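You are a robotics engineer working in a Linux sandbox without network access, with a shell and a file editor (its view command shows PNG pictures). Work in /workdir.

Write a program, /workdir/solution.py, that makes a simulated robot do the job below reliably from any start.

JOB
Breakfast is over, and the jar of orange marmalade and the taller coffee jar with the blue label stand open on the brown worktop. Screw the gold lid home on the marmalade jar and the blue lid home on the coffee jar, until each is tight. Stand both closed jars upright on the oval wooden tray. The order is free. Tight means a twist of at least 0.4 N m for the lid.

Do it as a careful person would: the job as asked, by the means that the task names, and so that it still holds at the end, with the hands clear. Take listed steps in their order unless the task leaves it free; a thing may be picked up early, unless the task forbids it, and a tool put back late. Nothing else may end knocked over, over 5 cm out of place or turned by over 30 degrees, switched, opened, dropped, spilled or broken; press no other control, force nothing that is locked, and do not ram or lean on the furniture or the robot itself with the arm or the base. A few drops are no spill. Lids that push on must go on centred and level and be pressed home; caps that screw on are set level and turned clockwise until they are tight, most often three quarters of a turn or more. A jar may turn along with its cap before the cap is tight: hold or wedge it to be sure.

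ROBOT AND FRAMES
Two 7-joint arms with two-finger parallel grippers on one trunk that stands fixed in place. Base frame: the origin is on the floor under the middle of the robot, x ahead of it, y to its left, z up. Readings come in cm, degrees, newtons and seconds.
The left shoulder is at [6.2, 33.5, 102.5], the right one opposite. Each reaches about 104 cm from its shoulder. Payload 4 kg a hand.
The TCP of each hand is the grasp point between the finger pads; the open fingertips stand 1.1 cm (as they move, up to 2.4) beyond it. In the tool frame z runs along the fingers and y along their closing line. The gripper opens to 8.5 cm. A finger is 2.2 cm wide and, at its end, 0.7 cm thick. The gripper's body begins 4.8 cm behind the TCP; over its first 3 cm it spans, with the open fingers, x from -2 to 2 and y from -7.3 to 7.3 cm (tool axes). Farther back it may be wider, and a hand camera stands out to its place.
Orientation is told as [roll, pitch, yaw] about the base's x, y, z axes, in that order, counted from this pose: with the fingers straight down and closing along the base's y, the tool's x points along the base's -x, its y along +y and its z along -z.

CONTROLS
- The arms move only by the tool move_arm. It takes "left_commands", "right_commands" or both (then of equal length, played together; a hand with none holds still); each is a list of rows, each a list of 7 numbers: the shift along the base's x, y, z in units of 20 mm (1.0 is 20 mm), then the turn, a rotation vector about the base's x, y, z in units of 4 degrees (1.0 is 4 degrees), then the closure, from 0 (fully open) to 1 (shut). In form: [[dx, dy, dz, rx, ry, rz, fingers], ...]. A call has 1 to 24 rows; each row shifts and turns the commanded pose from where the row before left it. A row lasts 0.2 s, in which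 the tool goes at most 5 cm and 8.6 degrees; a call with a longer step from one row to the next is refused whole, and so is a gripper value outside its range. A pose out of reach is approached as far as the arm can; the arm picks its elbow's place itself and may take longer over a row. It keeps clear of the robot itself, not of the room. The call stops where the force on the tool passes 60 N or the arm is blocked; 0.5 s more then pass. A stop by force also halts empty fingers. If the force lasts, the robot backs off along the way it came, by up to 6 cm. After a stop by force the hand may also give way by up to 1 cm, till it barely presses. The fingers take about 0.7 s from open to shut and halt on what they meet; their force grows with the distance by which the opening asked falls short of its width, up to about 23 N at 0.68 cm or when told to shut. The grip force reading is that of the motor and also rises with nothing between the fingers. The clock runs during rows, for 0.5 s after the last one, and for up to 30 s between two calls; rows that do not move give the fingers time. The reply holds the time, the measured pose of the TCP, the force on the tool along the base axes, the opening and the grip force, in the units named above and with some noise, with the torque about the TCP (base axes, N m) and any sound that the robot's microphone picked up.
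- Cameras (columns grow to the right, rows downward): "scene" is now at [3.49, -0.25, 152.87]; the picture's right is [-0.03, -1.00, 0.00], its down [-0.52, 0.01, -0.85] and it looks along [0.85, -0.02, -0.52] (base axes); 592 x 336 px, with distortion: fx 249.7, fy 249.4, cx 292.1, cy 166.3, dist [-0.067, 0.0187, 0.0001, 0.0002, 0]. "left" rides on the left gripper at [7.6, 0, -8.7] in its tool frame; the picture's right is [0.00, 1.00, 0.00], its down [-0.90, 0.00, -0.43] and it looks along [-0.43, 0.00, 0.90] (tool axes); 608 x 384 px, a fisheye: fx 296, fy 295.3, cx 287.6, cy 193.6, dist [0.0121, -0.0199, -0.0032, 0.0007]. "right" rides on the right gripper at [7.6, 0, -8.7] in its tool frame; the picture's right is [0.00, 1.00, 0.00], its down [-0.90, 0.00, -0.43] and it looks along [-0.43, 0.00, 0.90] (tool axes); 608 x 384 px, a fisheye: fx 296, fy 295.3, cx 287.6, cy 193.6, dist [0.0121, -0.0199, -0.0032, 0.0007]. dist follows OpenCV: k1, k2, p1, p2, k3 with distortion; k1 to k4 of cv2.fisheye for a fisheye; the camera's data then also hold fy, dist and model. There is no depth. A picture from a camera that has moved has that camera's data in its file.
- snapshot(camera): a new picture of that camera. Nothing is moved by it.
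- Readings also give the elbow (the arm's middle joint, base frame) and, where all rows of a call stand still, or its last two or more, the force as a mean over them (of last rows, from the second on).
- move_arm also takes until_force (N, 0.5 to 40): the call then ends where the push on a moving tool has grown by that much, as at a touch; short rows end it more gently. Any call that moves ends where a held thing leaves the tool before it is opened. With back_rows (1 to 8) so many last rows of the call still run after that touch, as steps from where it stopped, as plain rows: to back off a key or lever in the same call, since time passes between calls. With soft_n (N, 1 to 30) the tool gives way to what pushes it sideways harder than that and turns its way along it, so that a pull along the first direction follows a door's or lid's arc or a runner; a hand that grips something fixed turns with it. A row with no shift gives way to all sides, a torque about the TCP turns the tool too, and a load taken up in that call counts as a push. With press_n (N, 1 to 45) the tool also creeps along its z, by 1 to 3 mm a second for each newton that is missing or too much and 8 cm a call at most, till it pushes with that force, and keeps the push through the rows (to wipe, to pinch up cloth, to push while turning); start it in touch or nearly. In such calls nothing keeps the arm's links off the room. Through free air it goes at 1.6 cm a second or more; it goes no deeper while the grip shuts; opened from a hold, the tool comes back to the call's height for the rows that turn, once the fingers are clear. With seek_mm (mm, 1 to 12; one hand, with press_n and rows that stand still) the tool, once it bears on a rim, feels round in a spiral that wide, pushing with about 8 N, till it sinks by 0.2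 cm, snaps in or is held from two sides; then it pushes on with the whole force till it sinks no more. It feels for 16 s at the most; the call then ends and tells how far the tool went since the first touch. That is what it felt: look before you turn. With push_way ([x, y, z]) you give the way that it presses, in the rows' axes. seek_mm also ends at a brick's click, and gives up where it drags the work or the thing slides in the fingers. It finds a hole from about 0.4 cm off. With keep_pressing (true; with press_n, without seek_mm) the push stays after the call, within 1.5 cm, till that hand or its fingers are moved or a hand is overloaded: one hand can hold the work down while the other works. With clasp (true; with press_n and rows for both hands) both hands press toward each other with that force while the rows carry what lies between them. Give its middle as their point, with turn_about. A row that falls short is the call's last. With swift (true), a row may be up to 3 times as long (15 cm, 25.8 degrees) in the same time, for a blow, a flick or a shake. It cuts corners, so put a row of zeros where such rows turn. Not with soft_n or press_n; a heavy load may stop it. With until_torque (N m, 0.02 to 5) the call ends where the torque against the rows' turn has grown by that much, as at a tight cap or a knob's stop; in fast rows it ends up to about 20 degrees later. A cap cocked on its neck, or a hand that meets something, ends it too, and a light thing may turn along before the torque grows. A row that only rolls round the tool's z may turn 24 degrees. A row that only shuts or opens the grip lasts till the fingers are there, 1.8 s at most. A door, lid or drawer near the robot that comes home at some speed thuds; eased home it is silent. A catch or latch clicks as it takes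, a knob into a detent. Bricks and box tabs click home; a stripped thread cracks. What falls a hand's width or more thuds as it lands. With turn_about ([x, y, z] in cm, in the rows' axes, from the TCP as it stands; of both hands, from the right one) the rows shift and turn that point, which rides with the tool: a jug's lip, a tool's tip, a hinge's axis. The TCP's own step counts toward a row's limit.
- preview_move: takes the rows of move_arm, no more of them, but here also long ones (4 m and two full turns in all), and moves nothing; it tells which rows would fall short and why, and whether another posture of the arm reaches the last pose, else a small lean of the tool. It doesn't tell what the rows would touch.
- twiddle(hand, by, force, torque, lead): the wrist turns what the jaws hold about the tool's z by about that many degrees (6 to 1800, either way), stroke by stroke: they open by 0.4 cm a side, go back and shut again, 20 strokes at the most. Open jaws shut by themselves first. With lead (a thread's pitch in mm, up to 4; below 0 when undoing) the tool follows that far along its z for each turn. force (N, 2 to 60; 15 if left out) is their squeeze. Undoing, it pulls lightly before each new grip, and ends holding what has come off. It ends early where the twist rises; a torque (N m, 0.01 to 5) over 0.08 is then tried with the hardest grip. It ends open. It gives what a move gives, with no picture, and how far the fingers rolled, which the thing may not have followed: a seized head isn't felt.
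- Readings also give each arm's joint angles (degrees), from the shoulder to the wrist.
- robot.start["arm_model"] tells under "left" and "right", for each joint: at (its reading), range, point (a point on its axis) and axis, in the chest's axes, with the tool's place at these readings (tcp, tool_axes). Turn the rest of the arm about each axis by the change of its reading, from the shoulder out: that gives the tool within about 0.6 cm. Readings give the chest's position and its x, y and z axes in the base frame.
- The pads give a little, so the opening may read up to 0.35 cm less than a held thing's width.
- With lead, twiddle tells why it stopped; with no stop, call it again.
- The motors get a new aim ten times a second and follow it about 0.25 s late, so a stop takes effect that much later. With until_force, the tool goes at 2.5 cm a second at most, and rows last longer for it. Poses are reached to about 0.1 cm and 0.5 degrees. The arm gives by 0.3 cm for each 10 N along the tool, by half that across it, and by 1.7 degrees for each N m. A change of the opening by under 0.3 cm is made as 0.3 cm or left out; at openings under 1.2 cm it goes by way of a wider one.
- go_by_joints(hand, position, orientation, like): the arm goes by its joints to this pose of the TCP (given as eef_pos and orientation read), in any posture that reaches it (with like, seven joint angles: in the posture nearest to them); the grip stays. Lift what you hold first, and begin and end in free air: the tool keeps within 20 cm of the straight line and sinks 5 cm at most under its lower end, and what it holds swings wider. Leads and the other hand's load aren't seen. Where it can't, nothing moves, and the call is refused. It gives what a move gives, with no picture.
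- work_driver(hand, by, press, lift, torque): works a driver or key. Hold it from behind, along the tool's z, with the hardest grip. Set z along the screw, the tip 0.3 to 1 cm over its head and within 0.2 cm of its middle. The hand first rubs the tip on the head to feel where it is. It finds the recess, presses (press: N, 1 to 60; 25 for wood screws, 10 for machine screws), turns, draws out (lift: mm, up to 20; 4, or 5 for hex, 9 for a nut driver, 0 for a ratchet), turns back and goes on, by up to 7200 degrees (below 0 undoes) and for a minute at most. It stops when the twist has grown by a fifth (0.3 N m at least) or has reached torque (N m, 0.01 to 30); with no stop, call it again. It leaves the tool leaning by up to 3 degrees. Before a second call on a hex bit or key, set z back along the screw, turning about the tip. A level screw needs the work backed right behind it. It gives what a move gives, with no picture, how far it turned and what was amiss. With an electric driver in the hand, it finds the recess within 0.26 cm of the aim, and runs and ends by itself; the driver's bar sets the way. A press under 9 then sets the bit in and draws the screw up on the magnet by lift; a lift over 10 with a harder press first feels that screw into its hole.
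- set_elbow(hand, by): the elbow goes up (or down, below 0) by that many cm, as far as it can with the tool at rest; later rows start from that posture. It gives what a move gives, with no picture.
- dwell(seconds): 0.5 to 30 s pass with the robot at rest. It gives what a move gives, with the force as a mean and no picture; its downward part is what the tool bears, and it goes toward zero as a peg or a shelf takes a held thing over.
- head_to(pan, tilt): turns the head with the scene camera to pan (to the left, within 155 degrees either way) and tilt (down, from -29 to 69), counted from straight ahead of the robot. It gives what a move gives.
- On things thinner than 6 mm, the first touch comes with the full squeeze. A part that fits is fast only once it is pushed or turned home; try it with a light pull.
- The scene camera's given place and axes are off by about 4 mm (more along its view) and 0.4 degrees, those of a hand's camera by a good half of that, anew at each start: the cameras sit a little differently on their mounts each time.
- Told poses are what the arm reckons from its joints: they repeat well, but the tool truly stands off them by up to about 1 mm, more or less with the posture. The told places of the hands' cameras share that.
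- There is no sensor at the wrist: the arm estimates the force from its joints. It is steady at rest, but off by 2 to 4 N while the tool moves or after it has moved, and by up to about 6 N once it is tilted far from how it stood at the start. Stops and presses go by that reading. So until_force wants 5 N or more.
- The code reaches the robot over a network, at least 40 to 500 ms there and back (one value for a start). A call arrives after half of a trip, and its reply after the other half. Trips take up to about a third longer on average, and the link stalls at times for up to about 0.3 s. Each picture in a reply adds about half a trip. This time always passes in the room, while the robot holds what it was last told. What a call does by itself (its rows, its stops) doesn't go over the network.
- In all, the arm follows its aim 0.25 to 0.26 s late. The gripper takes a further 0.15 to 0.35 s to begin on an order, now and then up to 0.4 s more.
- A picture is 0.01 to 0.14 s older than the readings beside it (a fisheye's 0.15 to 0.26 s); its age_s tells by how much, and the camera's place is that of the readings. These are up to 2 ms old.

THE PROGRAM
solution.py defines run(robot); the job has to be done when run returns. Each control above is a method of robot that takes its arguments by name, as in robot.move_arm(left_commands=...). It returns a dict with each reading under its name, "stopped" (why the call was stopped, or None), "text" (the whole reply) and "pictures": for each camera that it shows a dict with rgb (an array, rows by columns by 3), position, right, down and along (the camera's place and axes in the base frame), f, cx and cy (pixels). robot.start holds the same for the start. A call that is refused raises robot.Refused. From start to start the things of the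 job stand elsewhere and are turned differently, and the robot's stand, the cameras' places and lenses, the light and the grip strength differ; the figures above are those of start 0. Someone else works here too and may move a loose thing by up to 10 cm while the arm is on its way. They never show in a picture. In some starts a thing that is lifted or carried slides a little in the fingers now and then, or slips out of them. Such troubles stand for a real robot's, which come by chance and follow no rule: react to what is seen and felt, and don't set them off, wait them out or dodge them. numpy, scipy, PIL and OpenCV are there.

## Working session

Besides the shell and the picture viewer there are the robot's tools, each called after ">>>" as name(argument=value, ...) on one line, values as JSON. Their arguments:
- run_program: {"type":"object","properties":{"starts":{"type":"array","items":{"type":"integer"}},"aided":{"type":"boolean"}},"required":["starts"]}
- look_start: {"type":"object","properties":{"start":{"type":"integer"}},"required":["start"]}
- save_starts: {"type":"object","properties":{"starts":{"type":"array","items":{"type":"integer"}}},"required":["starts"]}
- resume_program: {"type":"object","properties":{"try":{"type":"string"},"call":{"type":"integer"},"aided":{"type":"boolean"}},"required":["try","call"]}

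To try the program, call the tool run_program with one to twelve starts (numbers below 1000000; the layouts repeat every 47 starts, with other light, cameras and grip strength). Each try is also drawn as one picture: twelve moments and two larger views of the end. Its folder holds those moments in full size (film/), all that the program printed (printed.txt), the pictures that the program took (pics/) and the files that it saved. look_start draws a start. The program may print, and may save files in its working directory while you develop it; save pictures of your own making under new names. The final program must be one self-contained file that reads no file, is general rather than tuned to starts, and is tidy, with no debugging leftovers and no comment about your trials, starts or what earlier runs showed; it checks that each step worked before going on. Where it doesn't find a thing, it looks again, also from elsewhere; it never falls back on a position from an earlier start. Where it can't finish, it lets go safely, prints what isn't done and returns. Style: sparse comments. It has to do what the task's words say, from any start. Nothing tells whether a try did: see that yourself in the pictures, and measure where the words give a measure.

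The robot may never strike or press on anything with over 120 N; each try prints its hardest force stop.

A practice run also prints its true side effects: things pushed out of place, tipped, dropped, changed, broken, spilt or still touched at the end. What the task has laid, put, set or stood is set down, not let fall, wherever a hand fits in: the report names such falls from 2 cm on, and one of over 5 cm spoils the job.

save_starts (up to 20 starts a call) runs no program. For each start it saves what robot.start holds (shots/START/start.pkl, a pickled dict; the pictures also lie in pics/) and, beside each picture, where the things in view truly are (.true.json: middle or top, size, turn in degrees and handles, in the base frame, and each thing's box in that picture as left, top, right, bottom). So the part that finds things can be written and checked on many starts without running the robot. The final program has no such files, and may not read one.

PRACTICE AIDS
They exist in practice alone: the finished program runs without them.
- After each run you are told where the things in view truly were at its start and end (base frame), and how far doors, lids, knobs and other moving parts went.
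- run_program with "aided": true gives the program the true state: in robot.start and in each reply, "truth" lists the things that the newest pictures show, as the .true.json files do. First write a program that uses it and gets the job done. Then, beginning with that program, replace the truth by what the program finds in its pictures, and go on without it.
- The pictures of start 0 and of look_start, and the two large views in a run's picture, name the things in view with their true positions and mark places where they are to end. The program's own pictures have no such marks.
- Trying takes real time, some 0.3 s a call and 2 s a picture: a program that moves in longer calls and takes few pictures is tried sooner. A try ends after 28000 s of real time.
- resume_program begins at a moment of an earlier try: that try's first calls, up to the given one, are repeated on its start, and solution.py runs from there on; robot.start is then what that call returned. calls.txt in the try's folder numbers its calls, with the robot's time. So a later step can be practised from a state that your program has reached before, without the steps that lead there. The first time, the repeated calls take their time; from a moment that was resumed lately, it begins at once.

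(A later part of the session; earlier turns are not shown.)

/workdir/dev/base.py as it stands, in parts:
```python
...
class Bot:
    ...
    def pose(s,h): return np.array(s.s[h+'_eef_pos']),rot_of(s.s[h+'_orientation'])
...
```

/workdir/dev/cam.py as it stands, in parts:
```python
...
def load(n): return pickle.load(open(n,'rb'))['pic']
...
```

View /workdir/dev/m.png

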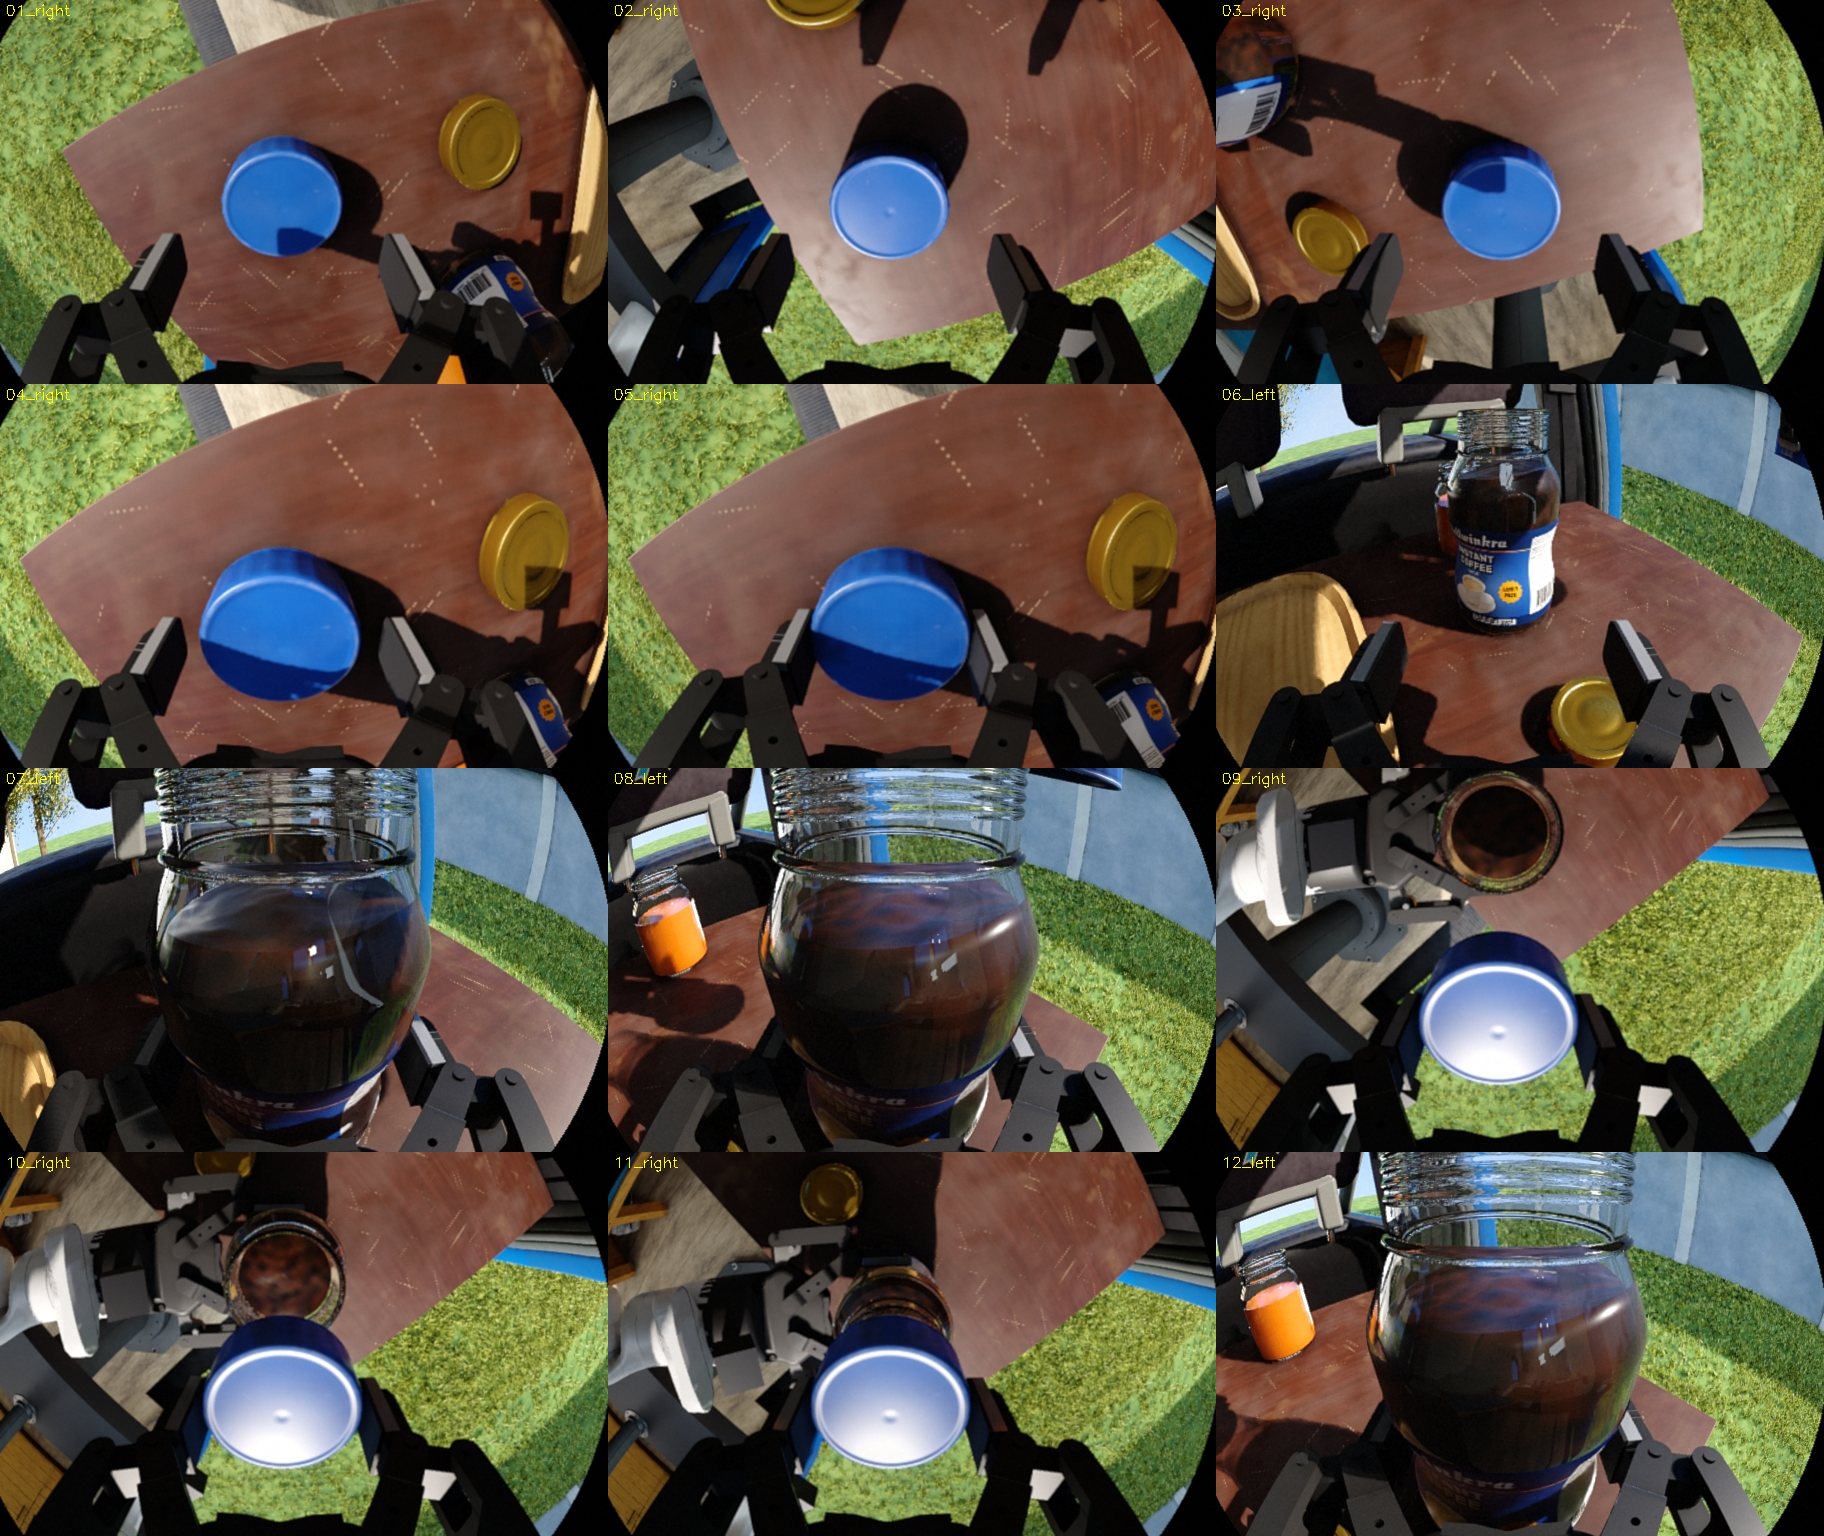

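```bash
cd /workdir; ls runs/011_start31 runs/011_start31/pics | head -70; cat runs/011_start31/pics/$(ls runs/011_start31/pics | grep right.json | head -1); python - <<'E'
import pickle,cv2,glob,numpy as np
v=pickle.load(open('runs/011_start31/v_01_right.pkl','rb'))
for f in sorted(glob.glob('runs/011_start31/pics/*right*.png'))+sorted(glob.glob('runs/011_start31/pics/*right*.jpg')):
    im=cv2.imread(f)[...,::-1]; print(f,np.abs(im.astype(int)-v['pic']['rgb']).max())
print(v['truth'])
E
grep -n -i -E "block|short|lift" runs/00[4-6]*/printed.txt | cut -c1-330 | head -20; df -h /workdir | tail -1
```

```text
runs/011_start31:
calls.txt
film
film.png
pics
printed.txt
solution.py
v_01_right.pkl
v_02_right.pkl
v_03_right.pkl
v_04_right.pkl
v_05_right.pkl
v_06_left.pkl
v_07_left.pkl
v_08_left.pkl
v_09_right.pkl
v_10_right.pkl
v_11_right.pkl
v_12_left.pkl

runs/011_start31/pics:
000_left.json
000_left.png
000_right.json
000_right.png
000_scene.json
000_scene.png
005_right.json
005_right.png
007_right.json
007_right.png
010_right.json
010_right.png
015_right.json
015_right.png
018_right.json
018_right.png
024_left.json
024_left.png
027_left.json
027_left.png
037_left.json
037_left.png
042_left.json
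042_left.png
047_left.json
047_left.png
048_left.json
048_left.png
052_right.json
052_right.png
054_right.json
054_right.png
057_right.json
057_right.png
058_left.json
058_left.png
061_right.json
061_right.png
{"position": [35.03, -17.48, 124.29], "right": [-0.0042, 1.0, -0.0021], "down": [0.9029, 0.0047, 0.4299], "along": [0.4299, -0.0001, -0.9029], "f": 296.0, "cx": 287.6, "cy": 193.6, "fy": 295.3, "dist": [0.0121, -0.0199, -0.0032, 0.0007], "model": "fisheye", "age_s": 0.211}runs/011_start31/pics/000_right.png 252
runs/011_start31/pics/005_right.png 0
runs/011_start31/pics/007_right.png 239
runs/011_start31/pics/010_right.png 229
runs/011_start31/pics/015_right.png 253
runs/011_start31/pics/018_right.png 234
runs/011_start31/pics/052_right.png 252
runs/011_start31/pics/054_right.png 252
runs/011_start31/pics/057_right.png 251
runs/011_start31/pics/061_right.png 240
[{'name': 'orange marmalade jar', 'centre': [93.1, -8.4, 89.9], 'size': [7.2, 7.2, 10.3], 'yaw': 82.0, 'tilt': 0, 'foot_top_z': [84.8, 95.1]}, {'name': 'oval wooden tray', 'centre': [79.1, 17.3, 85.6], 'size': [24.4, 33.6, 1.7], 'yaw': 95.0, 'tilt': 0, 'foot_top_z': [84.8, 86.5]}, {'name': 'coffee jar', 'centre': [81.1, -6.7, 92.9], 'size': [8.0, 8.0, 16.3], 'yaw': -155.0, 'tilt': 0, 'foot_top_z': [84.8, 101.1]}, {'name': 'lid', 'centre': [67.0, -19.0, 86.1], 'size': [6.6, 6.5, 2.6], 'yaw': -90.0, 'tilt': 0, 'foot_top_z': [84.8, 87.4]}, {'name': 'lid', 'centre': [68.0, -6.0, 85.5], 'size': [6.1, 6.1, 1.4], 'yaw': -90.0, 'tilt': 0, 'foot_top_z': [84.8, 86.2]}, {'name': 'sliding worktop', 'centre': [79.7, -1.1, 83.7], 'handles': [[58.8, 0.0, 83.8]], 'moves': 'slides', 'axis': [0.0, -1.0, 0.0], 'now': 0.0, 'shut_open': [0.0, 30.5]}, {'name': 'breakfast board', 'centre': [76.0, -2.0, 57.1], 'size': [15.8, 23.0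, 1.2], 'yaw': -90.0, 'tilt': 73, 'foot_top_z': [49.4, 64.8]}, {'name': 'breakfast board', 'centre': [76.6, -0.8, 57.2], 'size': [16.0, 23.0, 1.2], 'yaw': -90.0, 'tilt': 72, 'foot_top_z': [49.4, 65.0]}, {'name': 'plate', 'centre': [75.0, 2.1, 58.1], 'size': [18.8, 18.8, 2.4], 'yaw': -90.0, 'tilt': 72, 'foot_top_z': [48.8, 67.4]}, {'name': 'breakfast board', 'centre': [77.2, 0.5, 57.3], 'size': [16.3, 23.0, 1.2], 'yaw': -90.0, 'tilt': 72, 'foot_top_z': [49.4, 65.3]}, {'name': 'plate', 'centre': [75.0, 3.1, 58.0], 'size': [18.8, 18.8, 2.4], 'yaw': -90.0, 'tilt': 72, 'foot_top_z': [48.7, 67.4]}, {'name': 'plate', 'centre': [75.0, 4.0, 58.0], 'size': [18.8, 18.8, 2.4], 'yaw': -90.0, 'tilt': 72, 'foot_top_z': [48.7, 67.3]}, {'name': 'plate', 'centre': [75.0, 5.0, 58.0], 'size': [18.8, 18.8, 2.4], 'yaw': -90.0, 'tilt': 71, 'foot_top_z': [48.7, 67.3]}, {'name': 'rosette sticker', 'centre': [103.9, -9.4, 112.0], 'size': [7.4, 10.7, 0.1], 'yaw': -90.0, 'tilt': 90, 'foot_top_z': [106.5, 117.5]}, {'name': 'bowl', 'centre': [71.8, 10.8, 60.3], 'size': [17.2, 17.2, 6.2], 'yaw': -91.0, 'tilt': 68, 'foot_top_z': [51.2, 69.5]}, {'name': 'bowl', 'centre': [71.8, 12.5, 60.3], 'size': [17.2, 17.2, 6.2], 'yaw': -90.0, 'tilt': 68, 'foot_top_z': [51.2, 69.5]}]
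runs/004_start1/printed.txt:24: right t 7.4 p [35.67, -33.65, 117.63] o [-1.3, 0.6, -0.2] F [1.8, 1.3, 1.3] T [-0.33, 0.37, 0.08] w 8.52 0.1 q [62.1, -5.4, 56.7, 85.5, 5.7, 98.2, 175.1] stop stopped in row 4 (right hand): the arm was blocked (upper arm on something outside); the commanded pose is now the measured one
runs/004_start1/printed.txt:48: right t 12.4 p [41.23, -29.4, 117.07] o [-2.4, -4.0, -1.1] F [1.4, 0.7, -0.4] T [0.0, 0.25, -0.05] w 8.52 0.0 q [116.5, -5.5, 103.3, 82.4, 8.7, 92.9, 166.6] stop stopped in row 4 (right hand): the arm was blocked (upper arm on something outside); the commanded pose is now the measured one
runs/004_start1/printed.txt:49: right t 14.0 p [42.28, -29.16, 117.23] o [-3.7, -5.2, -1.3] F [0.4, 0.5, 0.1] T [-0.05, 0.03, -0.23] w 8.52 0.0 q [120.9, -7.7, 103.6, 81.5, 12.6, 92.7, 162.7] stop stopped in row 2 (right hand): the arm was blocked (upper arm on something outside); the commanded pose is now the measured one
runs/005_start1/printed.txt:12:lift left t 24.8 p [91.84, -8.93, 89.99] o [1.9, 81.4, 154.7] F [-0.6, 0.7, -5.0] T [-0.01, -0.08, 0.09] w 7.12 28.6 q [26.0, 73.7, 1.5, 55.0, 3.9, -30.2, -4.8] stop None
runs/006_start1/printed.txt:15:lift left t 36.9 p [91.77, -8.93, 90.11] o [0.2, 81.1, 153.0] F [0.5, 1.2, -3.7] T [0.0, 0.07, -0.08] w 7.12 29.0 q [26.1, 73.3, 1.6, 55.2, 3.6, -29.7, -4.4] stop None
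/dev/vda        252G  1.7G   80G   3% /
```

```bash
mkdir -p /workdir/src && cd /workdir/src && cat > p1_world.py <<'E'
"""Screw the lids on the marmalade and coffee jars and stand both on the tray.

The left hand takes a jar from the side, brings it within the right hand's
reach and holds it there; the right hand screws the lid on from above.

Lengths are in cm and angles in degrees. A place on the worktop is a complex
number x + iy. A pose is [x, y, z, heading, lean]: the fingers lean from
straight down towards the heading, with the hand camera on that side.
"""
import itertools

import cv2
import numpy as np
from scipy.optimize import least_squares
from scipy.spatial.transform import Rotation

TOP = 84.8                 # height of the worktop
SAFE = 107.5               # TCP height at which a hand passes over the jars
SHOULDER = {'left': 6.2 + 33.5j, 'right': 6.2 - 33.5j}
SHOULDER_Z = 102.5
ARM = 72.8                 # shoulder to wrist, elbow slightly bent
HAND = 30.95               # wrist to TCP
LIFT_REACH = 90.0          # farther out an arm can only slide a jar
CAMERA_OUT = 7.5           # hand camera's distance from the tool axis
HOLD_Z, HOLD_LEAN = 6.0, 89.0


class Trouble(Exception):
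    """A step did not go as planned."""


def unit(degrees):
    return np.exp(1j * np.radians(degrees))


def place_of(pose):
    return pose[..., 0] + 1j * pose[..., 1]


def pose_at(place, z, heading, lean):
    parts = np.broadcast_arrays(np.real(place), np.imag(place), z, heading, lean)
    return np.stack(parts, -1).astype(float)


def bearing(hand, place):
    return np.degrees(np.angle(place - SHOULDER[hand]))


def grid(xs, ys):
    return np.add.outer(xs, 1j * np.asarray(ys))


def tool_axes(pose):
    turn = Rotation.from_euler('ZY', [pose[3], -pose[4]], degrees=True)
    return turn.as_matrix() * [1, -1, -1]


def backed(pose, distance):
    """The pose drawn back along the fingers."""
    lean = np.radians(pose[..., 4])
    place = place_of(pose) - distance * np.sin(lean) * unit(pose[..., 3])
    return pose_at(place, pose[..., 2] + distance * np.cos(lean), pose[..., 3], pose[..., 4])


class Round:
    """An upright cylinder on the worktop."""

    def __init__(self, name, radius, height, at=None):
        self.name, self.radius, self.height, self.at = name, radius, height, at
        self.floor = 0.0

    @property
    def top(self):
        return self.floor + self.height

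    def gap(self, place):
        return abs(place - self.at) - self.radius


class Lid(Round):
    leans = (0.0, 12.0, 24.0, 36.0)
    look_back = 6.0

    def __init__(self, name, radius, height, grip, travel):
        super().__init__(name, radius, height)
        self.width, self.grip = 2 * radius, grip
        self.travel = travel       # how far it sinks from the jar's rim until tight

    def grip_z(self, lean):
        lean = np.radians(lean)
        return self.grip - 1.9 * (1 - np.cos(lean)) + 1.1 * np.sin(lean)


class Jar(Round):
    look_back = 11.0

    def __init__(self, name, radius, height, width, grip, lean, lid):
        super().__init__(name, radius, height)
        self.width, self.grip, self.leans, self.lid = width, grip, (lean,), lid
        self.closed = False

    @property
    def top(self):
        return self.floor + self.height + 0.4 * self.closed

    def grip_z(self, lean):
        return self.grip


class Tray:
    name = 'tray'
    half, corner = 16.8 + 12.2j, 9.5
    top, inside = 1.7, 0.9
    at, way = None, 0.0

    def gap(self, place):
        local = (place - self.at) / unit(self.way)
        u = abs(local.real) - self.half.real + self.corner
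        v = abs(local.imag) - self.half.imag + self.corner
        outer = np.hypot(np.maximum(u, 0), np.maximum(v, 0))
        return outer + np.minimum(np.maximum(u, v), 0) - self.corner


class Worktop:
    """What stands where."""
    depth = 41.0

    def __init__(self):
        gold = Lid('gold lid', 3.05, 1.4, 2.25, 1.05)
        blue = Lid('blue lid', 3.27, 2.6, 2.6, 2.2)
        self.jars = [Jar('marmalade jar', 3.6, 10.3, 7.12, 5.7, 72.0, gold),
                     Jar('coffee jar', 4.0, 16.3, 7.45, 6.4, 77.0, blue)]
        self.tray = Tray()
        self.front = self.side = None

    @property
    def open_jars(self):
        return [jar for jar in self.jars if not jar.closed]

    @property
    def things(self):
        return [self.tray, *self.jars, *(jar.lid for jar in self.open_jars)]

    def others(self, thing):
        return [other for other in self.things if other is not thing]

    def margin(self, place):
        """Distance from the nearest edge."""
        x = np.real(place) - self.front
        return np.minimum(np.minimum(x, self.depth - x), np.imag(place) - self.side)

    def served(self, jar):
        return jar.closed and self.tray.gap(jar.at) < -jar.radius - 1.0
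E
cat > p3_plan.py <<'E'


# ---------------------------------------------------------------- planning

def hand_outline():
    """Points on the open hand and the wrist, in the tool frame."""
    sections = [(1.1, 5.1, 1.3), (1.3, 5.8, -1.5), (1.5, 6.5, -3), (2, 7.4, -5), (2, 7.4, -7.8),
                (2, 4.5, -4.8), (2, 1.5, -4.8)]
    points = [(a * x, b * y, z) for x, y, z in sections for a in (-1, 1) for b in (-1, 1)]
    for z in (-8.3, -11, -14, -18, -22, -26, -31):
        points += [(p.real, p.imag, z) for p in 5.3 * unit(np.arange(0, 360, 30))]
    points += [(9.8, y, z) for y in (-2.5, 0, 2.5) for z in (-8.3, -12)]
    points += [(8.5, y, -16) for y in (-4.5, 0, 4.5)]
    return np.array(points, np.float32)


OUTLINE = hand_outline()


def clearance(poses, things):
    """Least gap between the hand and the things; a gap overhead counts double."""
    x, y, z = OUTLINE.T
    lean = np.radians(poses[..., 4:])
    ahead = x * np.cos(lean) + z * np.sin(lean)
    height = poses[..., 2:3] - TOP + x * np.sin(lean) - z * np.cos(lean)
    place = place_of(poses)[..., None] + (ahead + 1j * y) * unit(poses[..., 3:4])
    return np.min([np.maximum(t.gap(place), 2 * (height - t.top)).min(-1) for t in things], 0)


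def stretch(hand, poses):
    """Distance from the shoulder to the wrist."""
    wrist = backed(poses, HAND)
    return np.hypot(abs(place_of(wrist) - SHOULDER[hand]), wrist[..., 2] - SHOULDER_Z)


def reachable(hand, poses):
    distance = stretch(hand, poses)
    return (distance > 26) & (distance < np.where(poses[..., 4] > 60, ARM - 2, ARM))


def overhead(hand, pose):
    """The pose raised to the safe height, and drawn in as far as the arm needs."""
    high = pose.copy()
    high[..., 2] = np.maximum(high[..., 2], SAFE)
    wrist = backed(high, HAND)
    out = place_of(wrist) - SHOULDER[hand]
    most = np.sqrt((ARM - 0.5) ** 2 - (wrist[..., 2] - SHOULDER_Z) ** 2)
    place = place_of(high) - out * np.maximum(1 - most / abs(out), 0)
    return pose_at(place, high[..., 2], high[..., 3], high[..., 4])


def way_in(hand, thing, grip):
    """The poses on the way to a grip: overhead, then where the camera looks at the thing."""
    look = backed(grip, thing.look_back)
    wrist = backed(look, HAND)
    out = place_of(wrist) - SHOULDER[hand]
    most = np.sqrt(ARM ** 2 - (wrist[..., 2] - SHOULDER_Z) ** 2)
    place = place_of(look) - out * np.maximum(1 - most / abs(out), 0)
    look = pose_at(place, look[..., 2], look[..., 3], look[..., 4])
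    return overhead(hand, look), look


def grip_pose(hand, thing, place, swing, lean, floor=0.0):
    return pose_at(place, TOP + floor + thing.grip_z(lean), bearing(hand, place) + swing, lean)


def hold_pose(pose):
    """The level grip in which the left hand steadies a jar, its camera out of the way."""
    return pose_at(place_of(pose), TOP + HOLD_Z, pose[..., 3], HOLD_LEAN)


def hold_space(pose):
    """The room that the left arm takes in that grip."""
    parts = [(4.5, 7.6, 8.5), (11, 6, 17), (17, 7.5, 17), (24, 8.5, 17), (31, 9, 20), (38, 9, 60)]
    return [Round('left arm', radius, height, place_of(pose) - back * unit(pose[3]))
            for back, radius, height in parts]


def grip_costs(hand, thing, grips, things):
    """How awkward each grip is to come to; infinite where the hand doesn't fit or reach."""
    high, look = way_in(hand, thing, grips)
    path = np.concatenate([np.linspace(grips, look, 4), np.linspace(look, high, 4)[1:]])
    gap = clearance(path, things).min(0)
    swing = grips[..., 3] - bearing(hand, place_of(grips))
    cost = 3 * np.maximum(3.5 - gap, 0) + abs(swing) / np.where(grips[..., 4] > 0, 8, 60)
    cost += np.maximum(stretch(hand, grips) - ARM + 3, 0)
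    fits = (gap > 0.9) & reachable(hand, grips) & (stretch(hand, look) > 26)
    return np.where(fits, cost, np.inf)


def swings(lean):
    return np.arange(-32, 33, 8) if lean > 0 else np.arange(-150, 151, 15)


def best_grips(hand, thing, lean, things, count=1):
    grips = grip_pose(hand, thing, thing.at, swings(lean), lean, thing.floor)
    costs = grip_costs(hand, thing, grips, things)
    return [(costs[i], grips[i]) for i in np.argsort(costs)[:count] if costs[i] < np.inf]


def spread(places, costs, count, apart):
    """Indices of the cheapest places that lie some way apart."""
    chosen = []
    for i in np.argsort(costs):
        if costs[i] == np.inf or len(chosen) == count:
            break
        if all(abs(places[i] - places[k]) >= apart for k in chosen):
            chosen.append(i)
    return chosen


def route(top, hand, thing, start, end):
    """Cost and poses of the best low way on which to carry a thing from one grip to another."""
    a, b, others = place_of(start), place_of(end), top.others(thing)
    steps = np.arange(-16, 17, 4)
    vias = ((a + b) / 2 + grid(steps, steps)).ravel()
    share = np.linspace(0, 1, 19)
    places = np.concatenate([np.linspace(a, vias, 10), np.linspace(vias, b, 10)[1:]]).T
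    lift = np.full(places.shape, 1.2)
    gap = np.full(len(vias), np.inf)
    for other in others:
        beside = other.gap(places) - thing.radius
        if isinstance(other, Jar):
            gap = np.minimum(gap, beside.min(1))
        else:
            lift = np.maximum(lift, other.top + 1.3 - 0.7 * np.maximum(beside - 1.2, 0))
    swing = np.interp(share, [0, 1], [p[3] - bearing(hand, place_of(p)) for p in (start, end)])
    poses = grip_pose(hand, thing, places, swing, start[4], np.maximum(lift, thing.floor + 1.2))
    reach, margin = abs(places - SHOULDER[hand]), top.margin(places).min(1)
    fits = (gap > 0.9) & (margin > min(top.margin(a), top.margin(b), 6) - 0.3)
    fits &= reachable(hand, poses).all(1) & ((reach < LIFT_REACH + 1) | (lift < 1.3)).all(1)
    fits &= reach.max(1) < max(reach[0, 0], LIFT_REACH) + 0.1
    if not fits.any():
        return np.inf, None
    poses, places, lift, gap = poses[fits], places[fits], lift[fits], gap[fits]
    gap = np.minimum(gap, clearance(poses, others).min(1))
    cost = 0.15 * abs(np.diff(places)).sum(1) + 2 * lift.mean(1) + 3 * np.maximum(3.5 - gap, 0)
    cost[gap < 0.9] = np.inf
    return cost.min(), [start, *poses[cost.argmin()], end]


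def plan_carry(top, hand, thing, ends):
    """The best route to one of the ends, each a cost and a grip; None if there is none."""
    best = np.inf, None
    for end_cost, end in ends:
        for cost, start in best_grips(hand, thing, end[4], top.others(thing), 3):
            if cost + end_cost + 2.4 < best[0]:
                way_cost, poses = route(top, hand, thing, start, end)
                if cost + end_cost + way_cost < best[0]:
                    best = cost + end_cost + way_cost, poses
    return best[1]


def free_grips(top, hand, thing, places, costs, lean, floor=0.0):
    """Grips with which the thing could be set down at the places, and their costs."""
    others = top.others(thing)
    gap = np.min([t.gap(places) for t in others if not (floor and t is top.tray)], 0) - thing.radius
    free = (gap > 0.8) & (abs(places - SHOULDER[hand]) < LIFT_REACH)
    free &= top.margin(places) > thing.radius + 1.4
    costs = (costs + 1.5 * np.maximum(2.5 - gap, 0))[free]
    grips = grip_pose(hand, thing, places[free, None], swings(lean), lean, floor)
    if not free.any():
        return np.zeros(0), grips.reshape(-1, 5)
    return (costs[:, None] + grip_costs(hand, thing, grips, others)).ravel(), grips.reshape(-1, 5)


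def lid_grip(top, jar, hold):
    """Cost and grip to pick the lid from above while the left hand holds its jar."""
    held = Round(jar.name, jar.radius, jar.height, place_of(hold))
    things = [t for t in top.others(jar.lid) if t is not jar] + [held] + hold_space(hold)
    return (best_grips('right', jar.lid, 0.0, things) or [(np.inf, None)])[0]


def work_spots(top, jar):
    """Where the left hand can hold the jar for the right one to put the lid on."""
    if not best_grips('right', jar.lid, 0.0, [t for t in top.others(jar.lid) if t is not jar]):
        return []
    out = jar.radius + 1.5 + np.array([0, 1, 2, 3.5, 5, 7, 9, 12])
    places = np.append(grid(top.front + out, top.side + np.append(out, np.arange(20, 34, 2.5))), jar.at)
    over = pose_at(places, TOP + jar.height + jar.lid.grip + 0.9, 0, 0)
    turning = pose_at(places[:, None], TOP + jar.height + 1, np.arange(0, 360, 20), 0)
    fits = reachable('right', over) & (clearance(turning, top.others(jar)).min(1) > 1)
    places, over = places[fits], over[fits]
    costs = np.maximum(9 - top.margin(places), 0) + np.maximum(stretch('right', over) - ARM + 2, 0)
    costs, grips = free_grips(top, 'left', jar, places, costs - 20 * (places == jar.at), jar.leans[0])
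    costs[clearance(hold_pose(grips), top.others(jar)) < 0.9] = np.inf
    for i in np.flatnonzero(costs < np.inf):
        if jar.lid.gap(place_of(grips[i])) < jar.radius + 2.5:
            costs[i] = np.inf
    spots = []
    for i in np.argsort(costs)[:150]:
        if costs[i] == np.inf or len(spots) == 5:
            break
        if all(abs(place_of(grips[i] - grip)) > 1.9 for _, grip in spots):
            cost = costs[i] + lid_grip(top, jar, grips[i])[0]
            if cost < np.inf:
                spots.append((cost, grips[i]))
    return sorted(spots, key=lambda spot: spot[0])


def plan_closing(top, jar):
    """How many of the two needs are met (a spot, a way there), and the route if both are."""
    spots = work_spots(top, jar)
    if not spots:
        return len(best_grips('left', jar, jar.leans[0], top.others(jar))), None
    if abs(place_of(spots[0][1]) - jar.at) < 0.01:
        return 2, [spots[0][1]]
    poses = plan_carry(top, 'left', jar, spots)
    return 1 + (poses is not None), poses


def plan_room(top):
    """A thing to move first so that a jar can be closed: hand, thing and route."""
    before = {jar: plan_closing(top, jar)[0] for jar in top.open_jars}
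    places = grid(top.front + np.arange(5.5, 36, 2), top.side + np.arange(5.5, 40, 2)).ravel()
    for jar in sorted(before, key=before.get, reverse=True):
        rest = [t for t in top.things if t not in (top.tray, jar, jar.lid)]
        own = [jar, jar.lid] if work_spots(top, jar) else [jar.lid, jar]
        for thing, hand in itertools.product(own + rest, ('left', 'right')):
            if isinstance(thing, Lid) and hand == 'left':
                continue
            leans = [l for l in thing.leans if best_grips(hand, thing, l, top.others(thing))]
            if not leans:
                continue
            if isinstance(thing, Lid):
                reach = abs(places - SHOULDER['right'])
                costs = np.maximum(reach - 68, 0) + 0.7 * np.maximum(top.side + 26 - places.imag, 0)
                costs[reach > 70.5] = np.inf
            else:
                costs = 0.7 * np.maximum(abs(places - SHOULDER['left']) - 88, 0)
                costs += sum(np.maximum(10 - j.lid.gap(places), 0) for j in top.open_jars)
            costs += 0.1 * abs(places - thing.at) + np.maximum(7.5 - top.margin(places), 0)
            near = np.argsort(costs)[:120]
            costs, grips = free_grips(top, hand, thing, places[near], costs[near], leans[0])
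            for i in spread(place_of(grips), costs, 6, 3.5):
                was, thing.at = thing.at, place_of(grips[i])
                better = plan_closing(top, jar)[0] > before[jar]
                thing.at = was
                poses = better and plan_carry(top, hand, thing, [(0, grips[i])])
                if poses:
                    return hand, thing, poses
    return None


def plan_serving(top, jar):
    """The route to the tray; the first jar goes to its far end."""
    tray = top.tray
    far = unit(tray.way) * np.sign((unit(tray.way) / unit(30)).real)
    first = not any(top.served(other) for other in top.jars)
    steps = np.arange(-12, 12.1, 1.5)
    places = (tray.at + grid(steps, steps)).ravel()
    places = places[tray.gap(places) < -jar.radius - 3]
    costs = 0.6 * abs(places - tray.at - (6.5 if first else -6) * far)
    costs += np.maximum(tray.gap(places) + jar.radius + 5, 0)
    costs, grips = free_grips(top, 'left', jar, places, costs, jar.leans[0], tray.inside)
    return plan_carry(top, 'left', jar, [(costs[i], grips[i]) for i in spread(place_of(grips), costs, 5, 2.5)])
E
cat > /workdir/dev/plan_test.py <<'E'
import sys,json,time,numpy as np
exec(open('/workdir/src/p1_world.py').read()+open('/workdir/src/p3_plan.py').read())
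STAND={0:(5,-5),2:(0,0),4:(0,-5),7:(0,0),8:(0,0),9:(0,0),11:(0,0),12:(0,-5),18:(0,0),19:(0,0),20:(0,-5),21:(0,-5),27:(0,0),33:(5,-5)}
def layout(s):
    th={}
    for c in ['scene','left','right']:
        for t in json.load(open(f'/workdir/shots/{s}/pics/000_{c}.true.json'))['things']:
            if 'size' in t: th[t['name']+(str(t['size'][2]) if t['name']=='lid' else '')]=t
    w=Worktop(); C=lambda n: complex(*th[n]['centre'][:2])
    off=C('lid2.6')-(67-19j) if 'lid2.6' in th else C('lid1.4')-(68-6j) if 'lid1.4' in th else complex(*STAND[s])
    w.jars[0].at=C('orange marmalade jar'); w.jars[1].at=C('coffee jar'); w.jars[0].lid.at=68-6j+off; w.jars[1].lid.at=67-19j+off
    w.tray.at=C('oval wooden tray'); w.tray.way=th['oval wooden tray']['yaw']+90
    w.front=59+off.real; w.side=-31.8+off.imag
    return w
def f(p): return f"({p[0]:.1f},{p[1]:.1f}|{p[3]:.0f})"
def play(w,rng=None):
    log=[]; moved=rng is None
    for n in range(12):
        if not moved and rng.random()<.5:
            for _ in range(50):
                t=rng.choice([t for t in w.things if t is not w.tray and not(t in w.jars and w.served(t))]); p=t.at+rng.uniform(4,10)*unit(rng.uniform(0,360))
                if w.margin(p)>t.radius and min(o.gap(p) for o in w.others(t))>t.radius+1.5:
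                    t.at=p; moved=True; log.append(f'MOVED {t.name} {p:.1f}'); break
        j=[j for j in w.jars if j.closed and not w.served(j)]
        if j:
            r=plan_serving(w,j[0])
            if r is None: return False,log+['no serve']
            j[0].at=place_of(r[-1]); j[0].floor=.9; log.append(f'serve{f(r[-1])}'); continue
        if not w.open_jars: return True,log
        for j in w.open_jars:
            r=plan_closing(w,j)[1]
            if r: break
        if r:
            log.append(f'close {j.name[:3]} {f(r[0])}>{f(r[-1])} h{max(p[2] for p in r)-r[0][2]:.1f}'); j.at=place_of(r[-1]); j.closed=True; continue
        m=plan_room(w)
        if not m: return False,log+['no room']
        h,t,r=m; t.at=place_of(r[-1]); log.append(f'{h[0]}-move {t.name[:4]} {f(r[0])}>{f(r[-1])} l{r[0][4]:.0f}')
    return False,log
if __name__=='__main__':
    seed=int(sys.argv[1]) if len(sys.argv)>1 else 0
    for s in range(37):
        t=time.time(); w=layout(s); ok,log=play(w,np.random.default_rng(seed*100+s) if seed else None)
        if not seed or not ok: print(s,ok,f'{time.time()-t:.1f}s',f'front {w.front:.0f} side {w.side:.0f}','; '.join(log),flush=True)
E
cd /workdir && python dev/plan_test.py
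```

```text
0 True 0.7s front 64 side -37 r-move gold (73.0,-11.0|64)>(69.5,-31.3|62) l0; close mar (86.3,-18.7|-33)>(70.1,-11.8|-35) h1.3; serve(90.0,8.0|-17); r-move blue (72.0,-24.0|8)>(71.5,-13.3|17) l0; r-move coff (93.9,-32.3|1)>(73.5,-27.3|5) l77; close cof (73.5,-27.3|-42)>(69.5,-26.3|-35) h1.2; serve(78.0,8.0|-20)
1 True 0.2s front 59 side -32 close mar (91.9,-9.0|-26)>(64.1,-26.7|-46) h3.9; serve(85.0,13.0|-15); close cof (85.6,-26.1|-37)>(64.5,-6.8|-35) h1.7; serve(73.0,13.0|-17)
2 True 0.3s front 59 side -32 close mar (85.6,-9.8|-29)>(64.1,-26.7|-46) h3.9; serve(83.7,16.9|-12); r-move coff (90.6,-27.8|4)>(82.5,-8.3|18) l77; close cof (82.5,-8.3|-29)>(64.5,-6.8|-35) h1.4; serve(71.7,13.9|-17)
3 True 0.5s front 49 side -32 r-move gold (58.0,-6.0|118)>(54.5,3.7|23) l0; close mar (82.3,-9.1|-61)>(54.1,-9.3|-26) h3.0; serve(79.8,13.1|-15); close cof (67.6,-9.9|-35)>(61.5,-6.8|-36) h1.2; serve(69.3,10.1|-20)
4 True 1.3s front 59 side -37 r-move blue (67.0,-24.0|24)>(66.5,-19.3|58) l0; close cof (83.3,-27.1|-38)>(68.0,-31.3|-14) h1.4; serve(80.3,11.0|-17); r-move marm (96.0,-19.3|9)>(82.5,-9.3|18) l72; close mar (82.5,-9.3|-29)>(67.6,-28.2|-37) h1.2; serve(68.3,11.0|-20)
5 True 0.4s front 64 side -32 r-move gold (73.0,-6.0|22)>(69.5,-6.3|23) l12; close mar (95.0,-9.7|-26)>(71.1,-26.7|-35) h3.9; serve(86.3,15.0|-13); r-move blue (72.0,-19.0|12)>(69.5,-8.3|22) l0; close cof (85.9,-26.5|-37)>(69.5,-24.3|-34) h1.2; serve(74.3,18.0|-13)
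6 True 0.6s front 54 side -32 l-move coff (72.6,-11.9|-34)>(83.5,-0.3|-24) l77; close mar (83.9,-12.3|1)>(59.1,-26.7|-49) h3.9; serve(82.8,19.7|-10); close cof (83.5,-0.3|-16)>(63.0,-4.3|-34) h1.6; serve(72.3,16.7|-14)
7 True 0.2s front 59 side -32 close mar (92.3,-11.3|-27)>(64.1,-26.7|-46) h3.9; serve(84.0,12.5|-15); close cof (85.7,-26.3|-37)>(64.5,-6.8|-35) h1.7; serve(72.0,12.5|-18)
8 True 0.3s front 59 side -32 close mar (79.0,-11.5|-32)>(64.1,-26.7|-46) h3.9; serve(85.9,14.2|-14); r-move coff (94.9,-24.5|6)>(82.5,-8.3|18) l77; close cof (82.5,-8.3|-29)>(64.5,-6.8|-35) h1.4; serve(73.9,17.2|-14)
9 True 0.3s front 59 side -32 close mar (82.7,-7.4|-28)>(64.1,-26.7|-46) h3.9; serve(93.8,15.6|-12); r-move coff (92.9,-23.0|7)>(82.5,-8.3|18) l77; close cof (82.5,-8.3|-29)>(64.5,-6.8|-35) h1.4; serve(84.8,8.1|-10)
10 True 0.2s front 59 side -32 close mar (89.5,-14.9|-30)>(64.1,-26.7|-46) h3.9; serve(91.0,12.3|-14); close cof (84.8,-26.4|-37)>(64.5,-6.8|-35) h1.7; serve(79.0,12.3|-16)
11 True 0.2s front 59 side -32 close mar (84.6,-0.8|-24)>(64.1,-26.7|-46) h3.9; serve(88.2,16.9|-11); close cof (94.0,-14.5|-29)>(64.5,-6.8|-35) h1.5; serve(76.2,16.9|-13)
12 True 1.3s front 59 side -37 r-move blue (67.0,-24.0|39)>(66.5,-1.3|58) l0; close cof (83.9,-24.4|-37)>(66.5,-27.8|-45) h1.2; serve(88.4,13.1|-14); r-move marm (95.1,-16.7|11)>(80.5,-15.3|14) l72; close mar (80.5,-15.3|-33)>(67.6,-28.2|-37) h1.8; serve(85.4,-1.9|-24)
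13 True 0.2s front 54 side -32 close mar (77.6,-13.7|-33)>(59.1,-26.7|-49) h3.9; serve(75.9,21.8|-10); close cof (78.7,-27.7|-40)>(63.0,-4.3|-34) h2.0; serve(72.9,8.3|-13)
14 True 0.2s front 59 side -32 close mar (88.0,-9.0|-35)>(64.1,-26.7|-46) h3.9; serve(93.2,15.1|-12); close cof (87.2,-21.2|-34)>(64.5,-6.8|-35) h1.2; serve(81.2,12.1|-16)
15 True 0.2s front 59 side -32 close mar (82.3,-7.8|-28)>(64.1,-26.7|-46) h3.9; serve(86.4,21.5|-9); close cof (88.6,-18.6|-32)>(64.5,-6.8|-35) h1.2; serve(83.4,8.0|-18)
16 True 0.1s front 59 side -32 close mar (93.6,-11.6|-35)>(64.1,-26.7|-46) h3.9; serve(85.0,13.0|-15); close cof (76.9,-19.0|-61)>(64.5,-6.8|-35) h2.9; serve(73.0,13.0|-17)
17 True 0.4s front 59 side -37 close mar (80.8,-15.6|-33)>(64.1,-31.7|-48) h3.9; serve(85.0,8.0|-18); r-move coff (95.6,-18.3|10)>(80.5,-13.3|15) l77; close cof (80.5,-13.3|-32)>(64.5,-9.3|-36) h1.9; serve(73.0,8.0|-21)
18 True 0.8s front 59 side -32 r-move blue (67.0,-19.0|-3)>(64.5,-14.3|42) l36; close cof (76.3,-20.8|-46)>(65.5,-26.3|-21) h1.6; serve(85.0,13.0|-15); close mar (90.0,-18.6|-32)>(66.1,-24.7|-44) h1.2; serve(73.0,13.0|-17)
19 True 0.2s front 59 side -32 close mar (86.9,-7.3|-27)>(64.1,-26.7|-46) h3.9; serve(82.7,18.1|-11); close cof (78.9,-23.1|-70)>(64.5,-6.8|-35) h2.0; serve(70.7,15.1|-16)
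20 True 0.7s front 59 side -37 r-move marm (76.5,-31.0|18)>(80.5,-13.3|15) l72; close mar (80.5,-13.3|-32)>(64.1,-31.7|-48) h3.9; serve(92.7,10.9|-15); r-move coff (89.2,-25.3|6)>(80.5,-13.3|15) l77; close cof (80.5,-13.3|-32)>(65.5,-9.3|-36) h1.2; serve(80.7,7.9|-19)
21 True 0.5s front 59 side -37 r-move marm (96.9,-14.4|12)>(82.5,-11.3|16) l72; close mar (82.5,-11.3|-30)>(64.1,-31.7|-48) h3.9; serve(76.0,17.1|-13); r-move coff (93.3,-32.3|1)>(80.5,-13.3|15) l77; close cof (80.5,-13.3|-24)>(64.5,-9.3|-36) h2.3; serve(74.5,3.6|-8)
22 True 0.3s front 59 side -32 r-move marm (91.7,-23.1|31)>(78.5,-24.3|23) l72; close mar (78.5,-24.3|-15)>(64.1,-26.7|-46) h3.9; serve(85.0,13.0|-15); close cof (81.7,-11.3|-31)>(64.5,-6.8|-35) h1.7; serve(73.0,13.0|-17)
23 True 0.2s front 59 side -32 close mar (93.8,-6.9|-25)>(64.1,-26.7|-46) h3.9; serve(93.0,19.9|-9); close cof (79.0,-25.2|-71)>(64.5,-6.8|-35) h2.3; serve(81.0,19.9|-10)
24 True 0.7s front 54 side -37 l-move coff (71.2,-21.9|-48)>(81.5,-11.3|-31) l77; close mar (84.7,-27.3|-30)>(59.1,-31.7|-51) h3.9; serve(76.5,11.5|-17); close cof (81.5,-11.3|-31)>(64.5,-11.8|-38) h1.2; serve(64.5,8.5|-39)
25 True 0.6s front 64 side -37 r-move gold (73.0,-11.0|34)>(69.5,-3.3|26) l0; close mar (89.1,-10.7|-52)>(69.1,-16.8|-23) h3.9; serve(93.2,13.4|-13); r-move blue (72.0,-24.0|38)>(69.5,-9.3|21) l0; close cof (88.6,-22.2|-34)>(70.5,-26.3|-35) h1.2; serve(82.7,13.4|-15)
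26 True 0.5s front 64 side -32 r-move gold (73.0,-6.0|22)>(69.5,-6.3|23) l12; close mar (89.1,-7.0|-26)>(71.1,-26.7|-35) h3.9; serve(92.3,12.2|-14); r-move blue (72.0,-19.0|12)>(69.5,-8.3|22) l0; r-move coff (98.8,-22.2|7)>(75.5,-20.3|11) l77; close cof (75.5,-20.3|-14)>(69.5,-24.3|-34) h1.2; serve(80.3,15.2|-14)
27 True 0.3s front 59 side -32 close mar (93.2,-9.1|-26)>(64.1,-26.7|-46) h3.9; serve(85.0,13.0|-15); r-move coff (91.7,-21.6|8)>(82.5,-8.3|18) l77; close cof (82.5,-8.3|-29)>(64.5,-6.8|-35) h1.4; serve(73.0,13.0|-17)
28 True 0.2s front 59 side -32 close mar (86.2,-7.4|-27)>(64.1,-26.7|-46) h3.9; serve(86.9,16.5|-12); close cof (81.0,-22.6|-53)>(64.5,-6.8|-35) h1.3; serve(74.9,19.5|-12)
29 True 0.3s front 59 side -32 r-move marm (95.7,-13.8|-4)>(84.5,-6.3|19) l72; close mar (84.5,-6.3|-19)>(64.1,-26.7|-46) h3.9; serve(85.0,13.0|-15); close cof (85.5,-28.7|-38)>(64.5,-6.8|-35) h1.8; serve(73.0,13.0|-17)
30 True 0.3s front 54 side -32 l-move marm (90.0,-9.2|-51)>(85.5,-4.3|-41) l72; close mar (85.5,-4.3|-41)>(59.1,-26.7|-49) h3.9; serve(86.5,13.4|-14); close cof (77.5,-14.5|-34)>(63.0,-4.3|-34) h1.2; serve(74.5,13.4|-16)
31 True 1.3s front 59 side -32 r-move blue (67.0,-19.0|28)>(66.5,-14.3|63) l0; close cof (81.1,-6.7|-28)>(65.5,-26.3|-29) h2.6; serve(85.1,17.3|-12); close mar (93.1,-8.4|-26)>(67.6,-23.2|-43) h1.2; serve(73.1,17.3|-14)
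32 True 0.3s front 59 side -32 close mar (94.2,-5.6|-24)>(64.1,-26.7|-46) h3.9; serve(85.0,15.4|-13); r-move coff (88.8,-27.7|4)>(82.5,-8.3|18) l77; close cof (82.5,-8.3|-29)>(64.5,-6.8|-35) h1.4; serve(73.0,15.4|-15)
33 True 1.4s front 64 side -37 r-move gold (73.0,-11.0|34)>(69.5,-31.3|62) l0; r-move blue (72.0,-24.0|53)>(69.5,-9.3|21) l0; r-move coff (90.1,-22.7|7)>(77.5,-19.3|11) l77; close cof (77.5,-19.3|-5)>(69.5,-22.3|-25) h2.2; serve(92.0,7.4|-17); r-move marm (100.9,-12.6|12)>(81.5,-11.3|16) l72; close mar (81.5,-11.3|-31)>(71.1,-14.3|-36) h2.0; serve(80.0,4.4|-22)
34 True 0.6s front 64 side -32 r-move blue (72.0,-19.0|102)>(71.5,-14.3|61) l0; close cof (78.0,-28.0|-33)>(69.5,-26.3|-35) h1.3; serve(79.7,21.9|-9); r-move gold (73.0,-6.0|54)>(69.5,-6.3|23) l12; r-move marm (99.0,-25.6|5)>(81.5,-12.3|16) l72; close mar (81.5,-12.3|-31)>(70.1,-25.7|-43) h1.2; serve(76.7,8.4|-12)
35 True 0.2s front 54 side -32 close mar (72.7,-24.9|-57)>(59.1,-26.7|-49) h3.9; serve(80.0,13.0|-16); close cof (84.6,-23.9|-36)>(63.0,-6.8|-35) h1.3; serve(69.5,11.5|-19)
36 True 0.2s front 59 side -32 close mar (82.8,-10.5|-30)>(64.1,-26.7|-46) h3.9; serve(85.0,13.0|-15); close cof (82.3,-27.9|-47)>(64.5,-6.8|-35) h1.8; serve(73.0,13.0|-17)
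```

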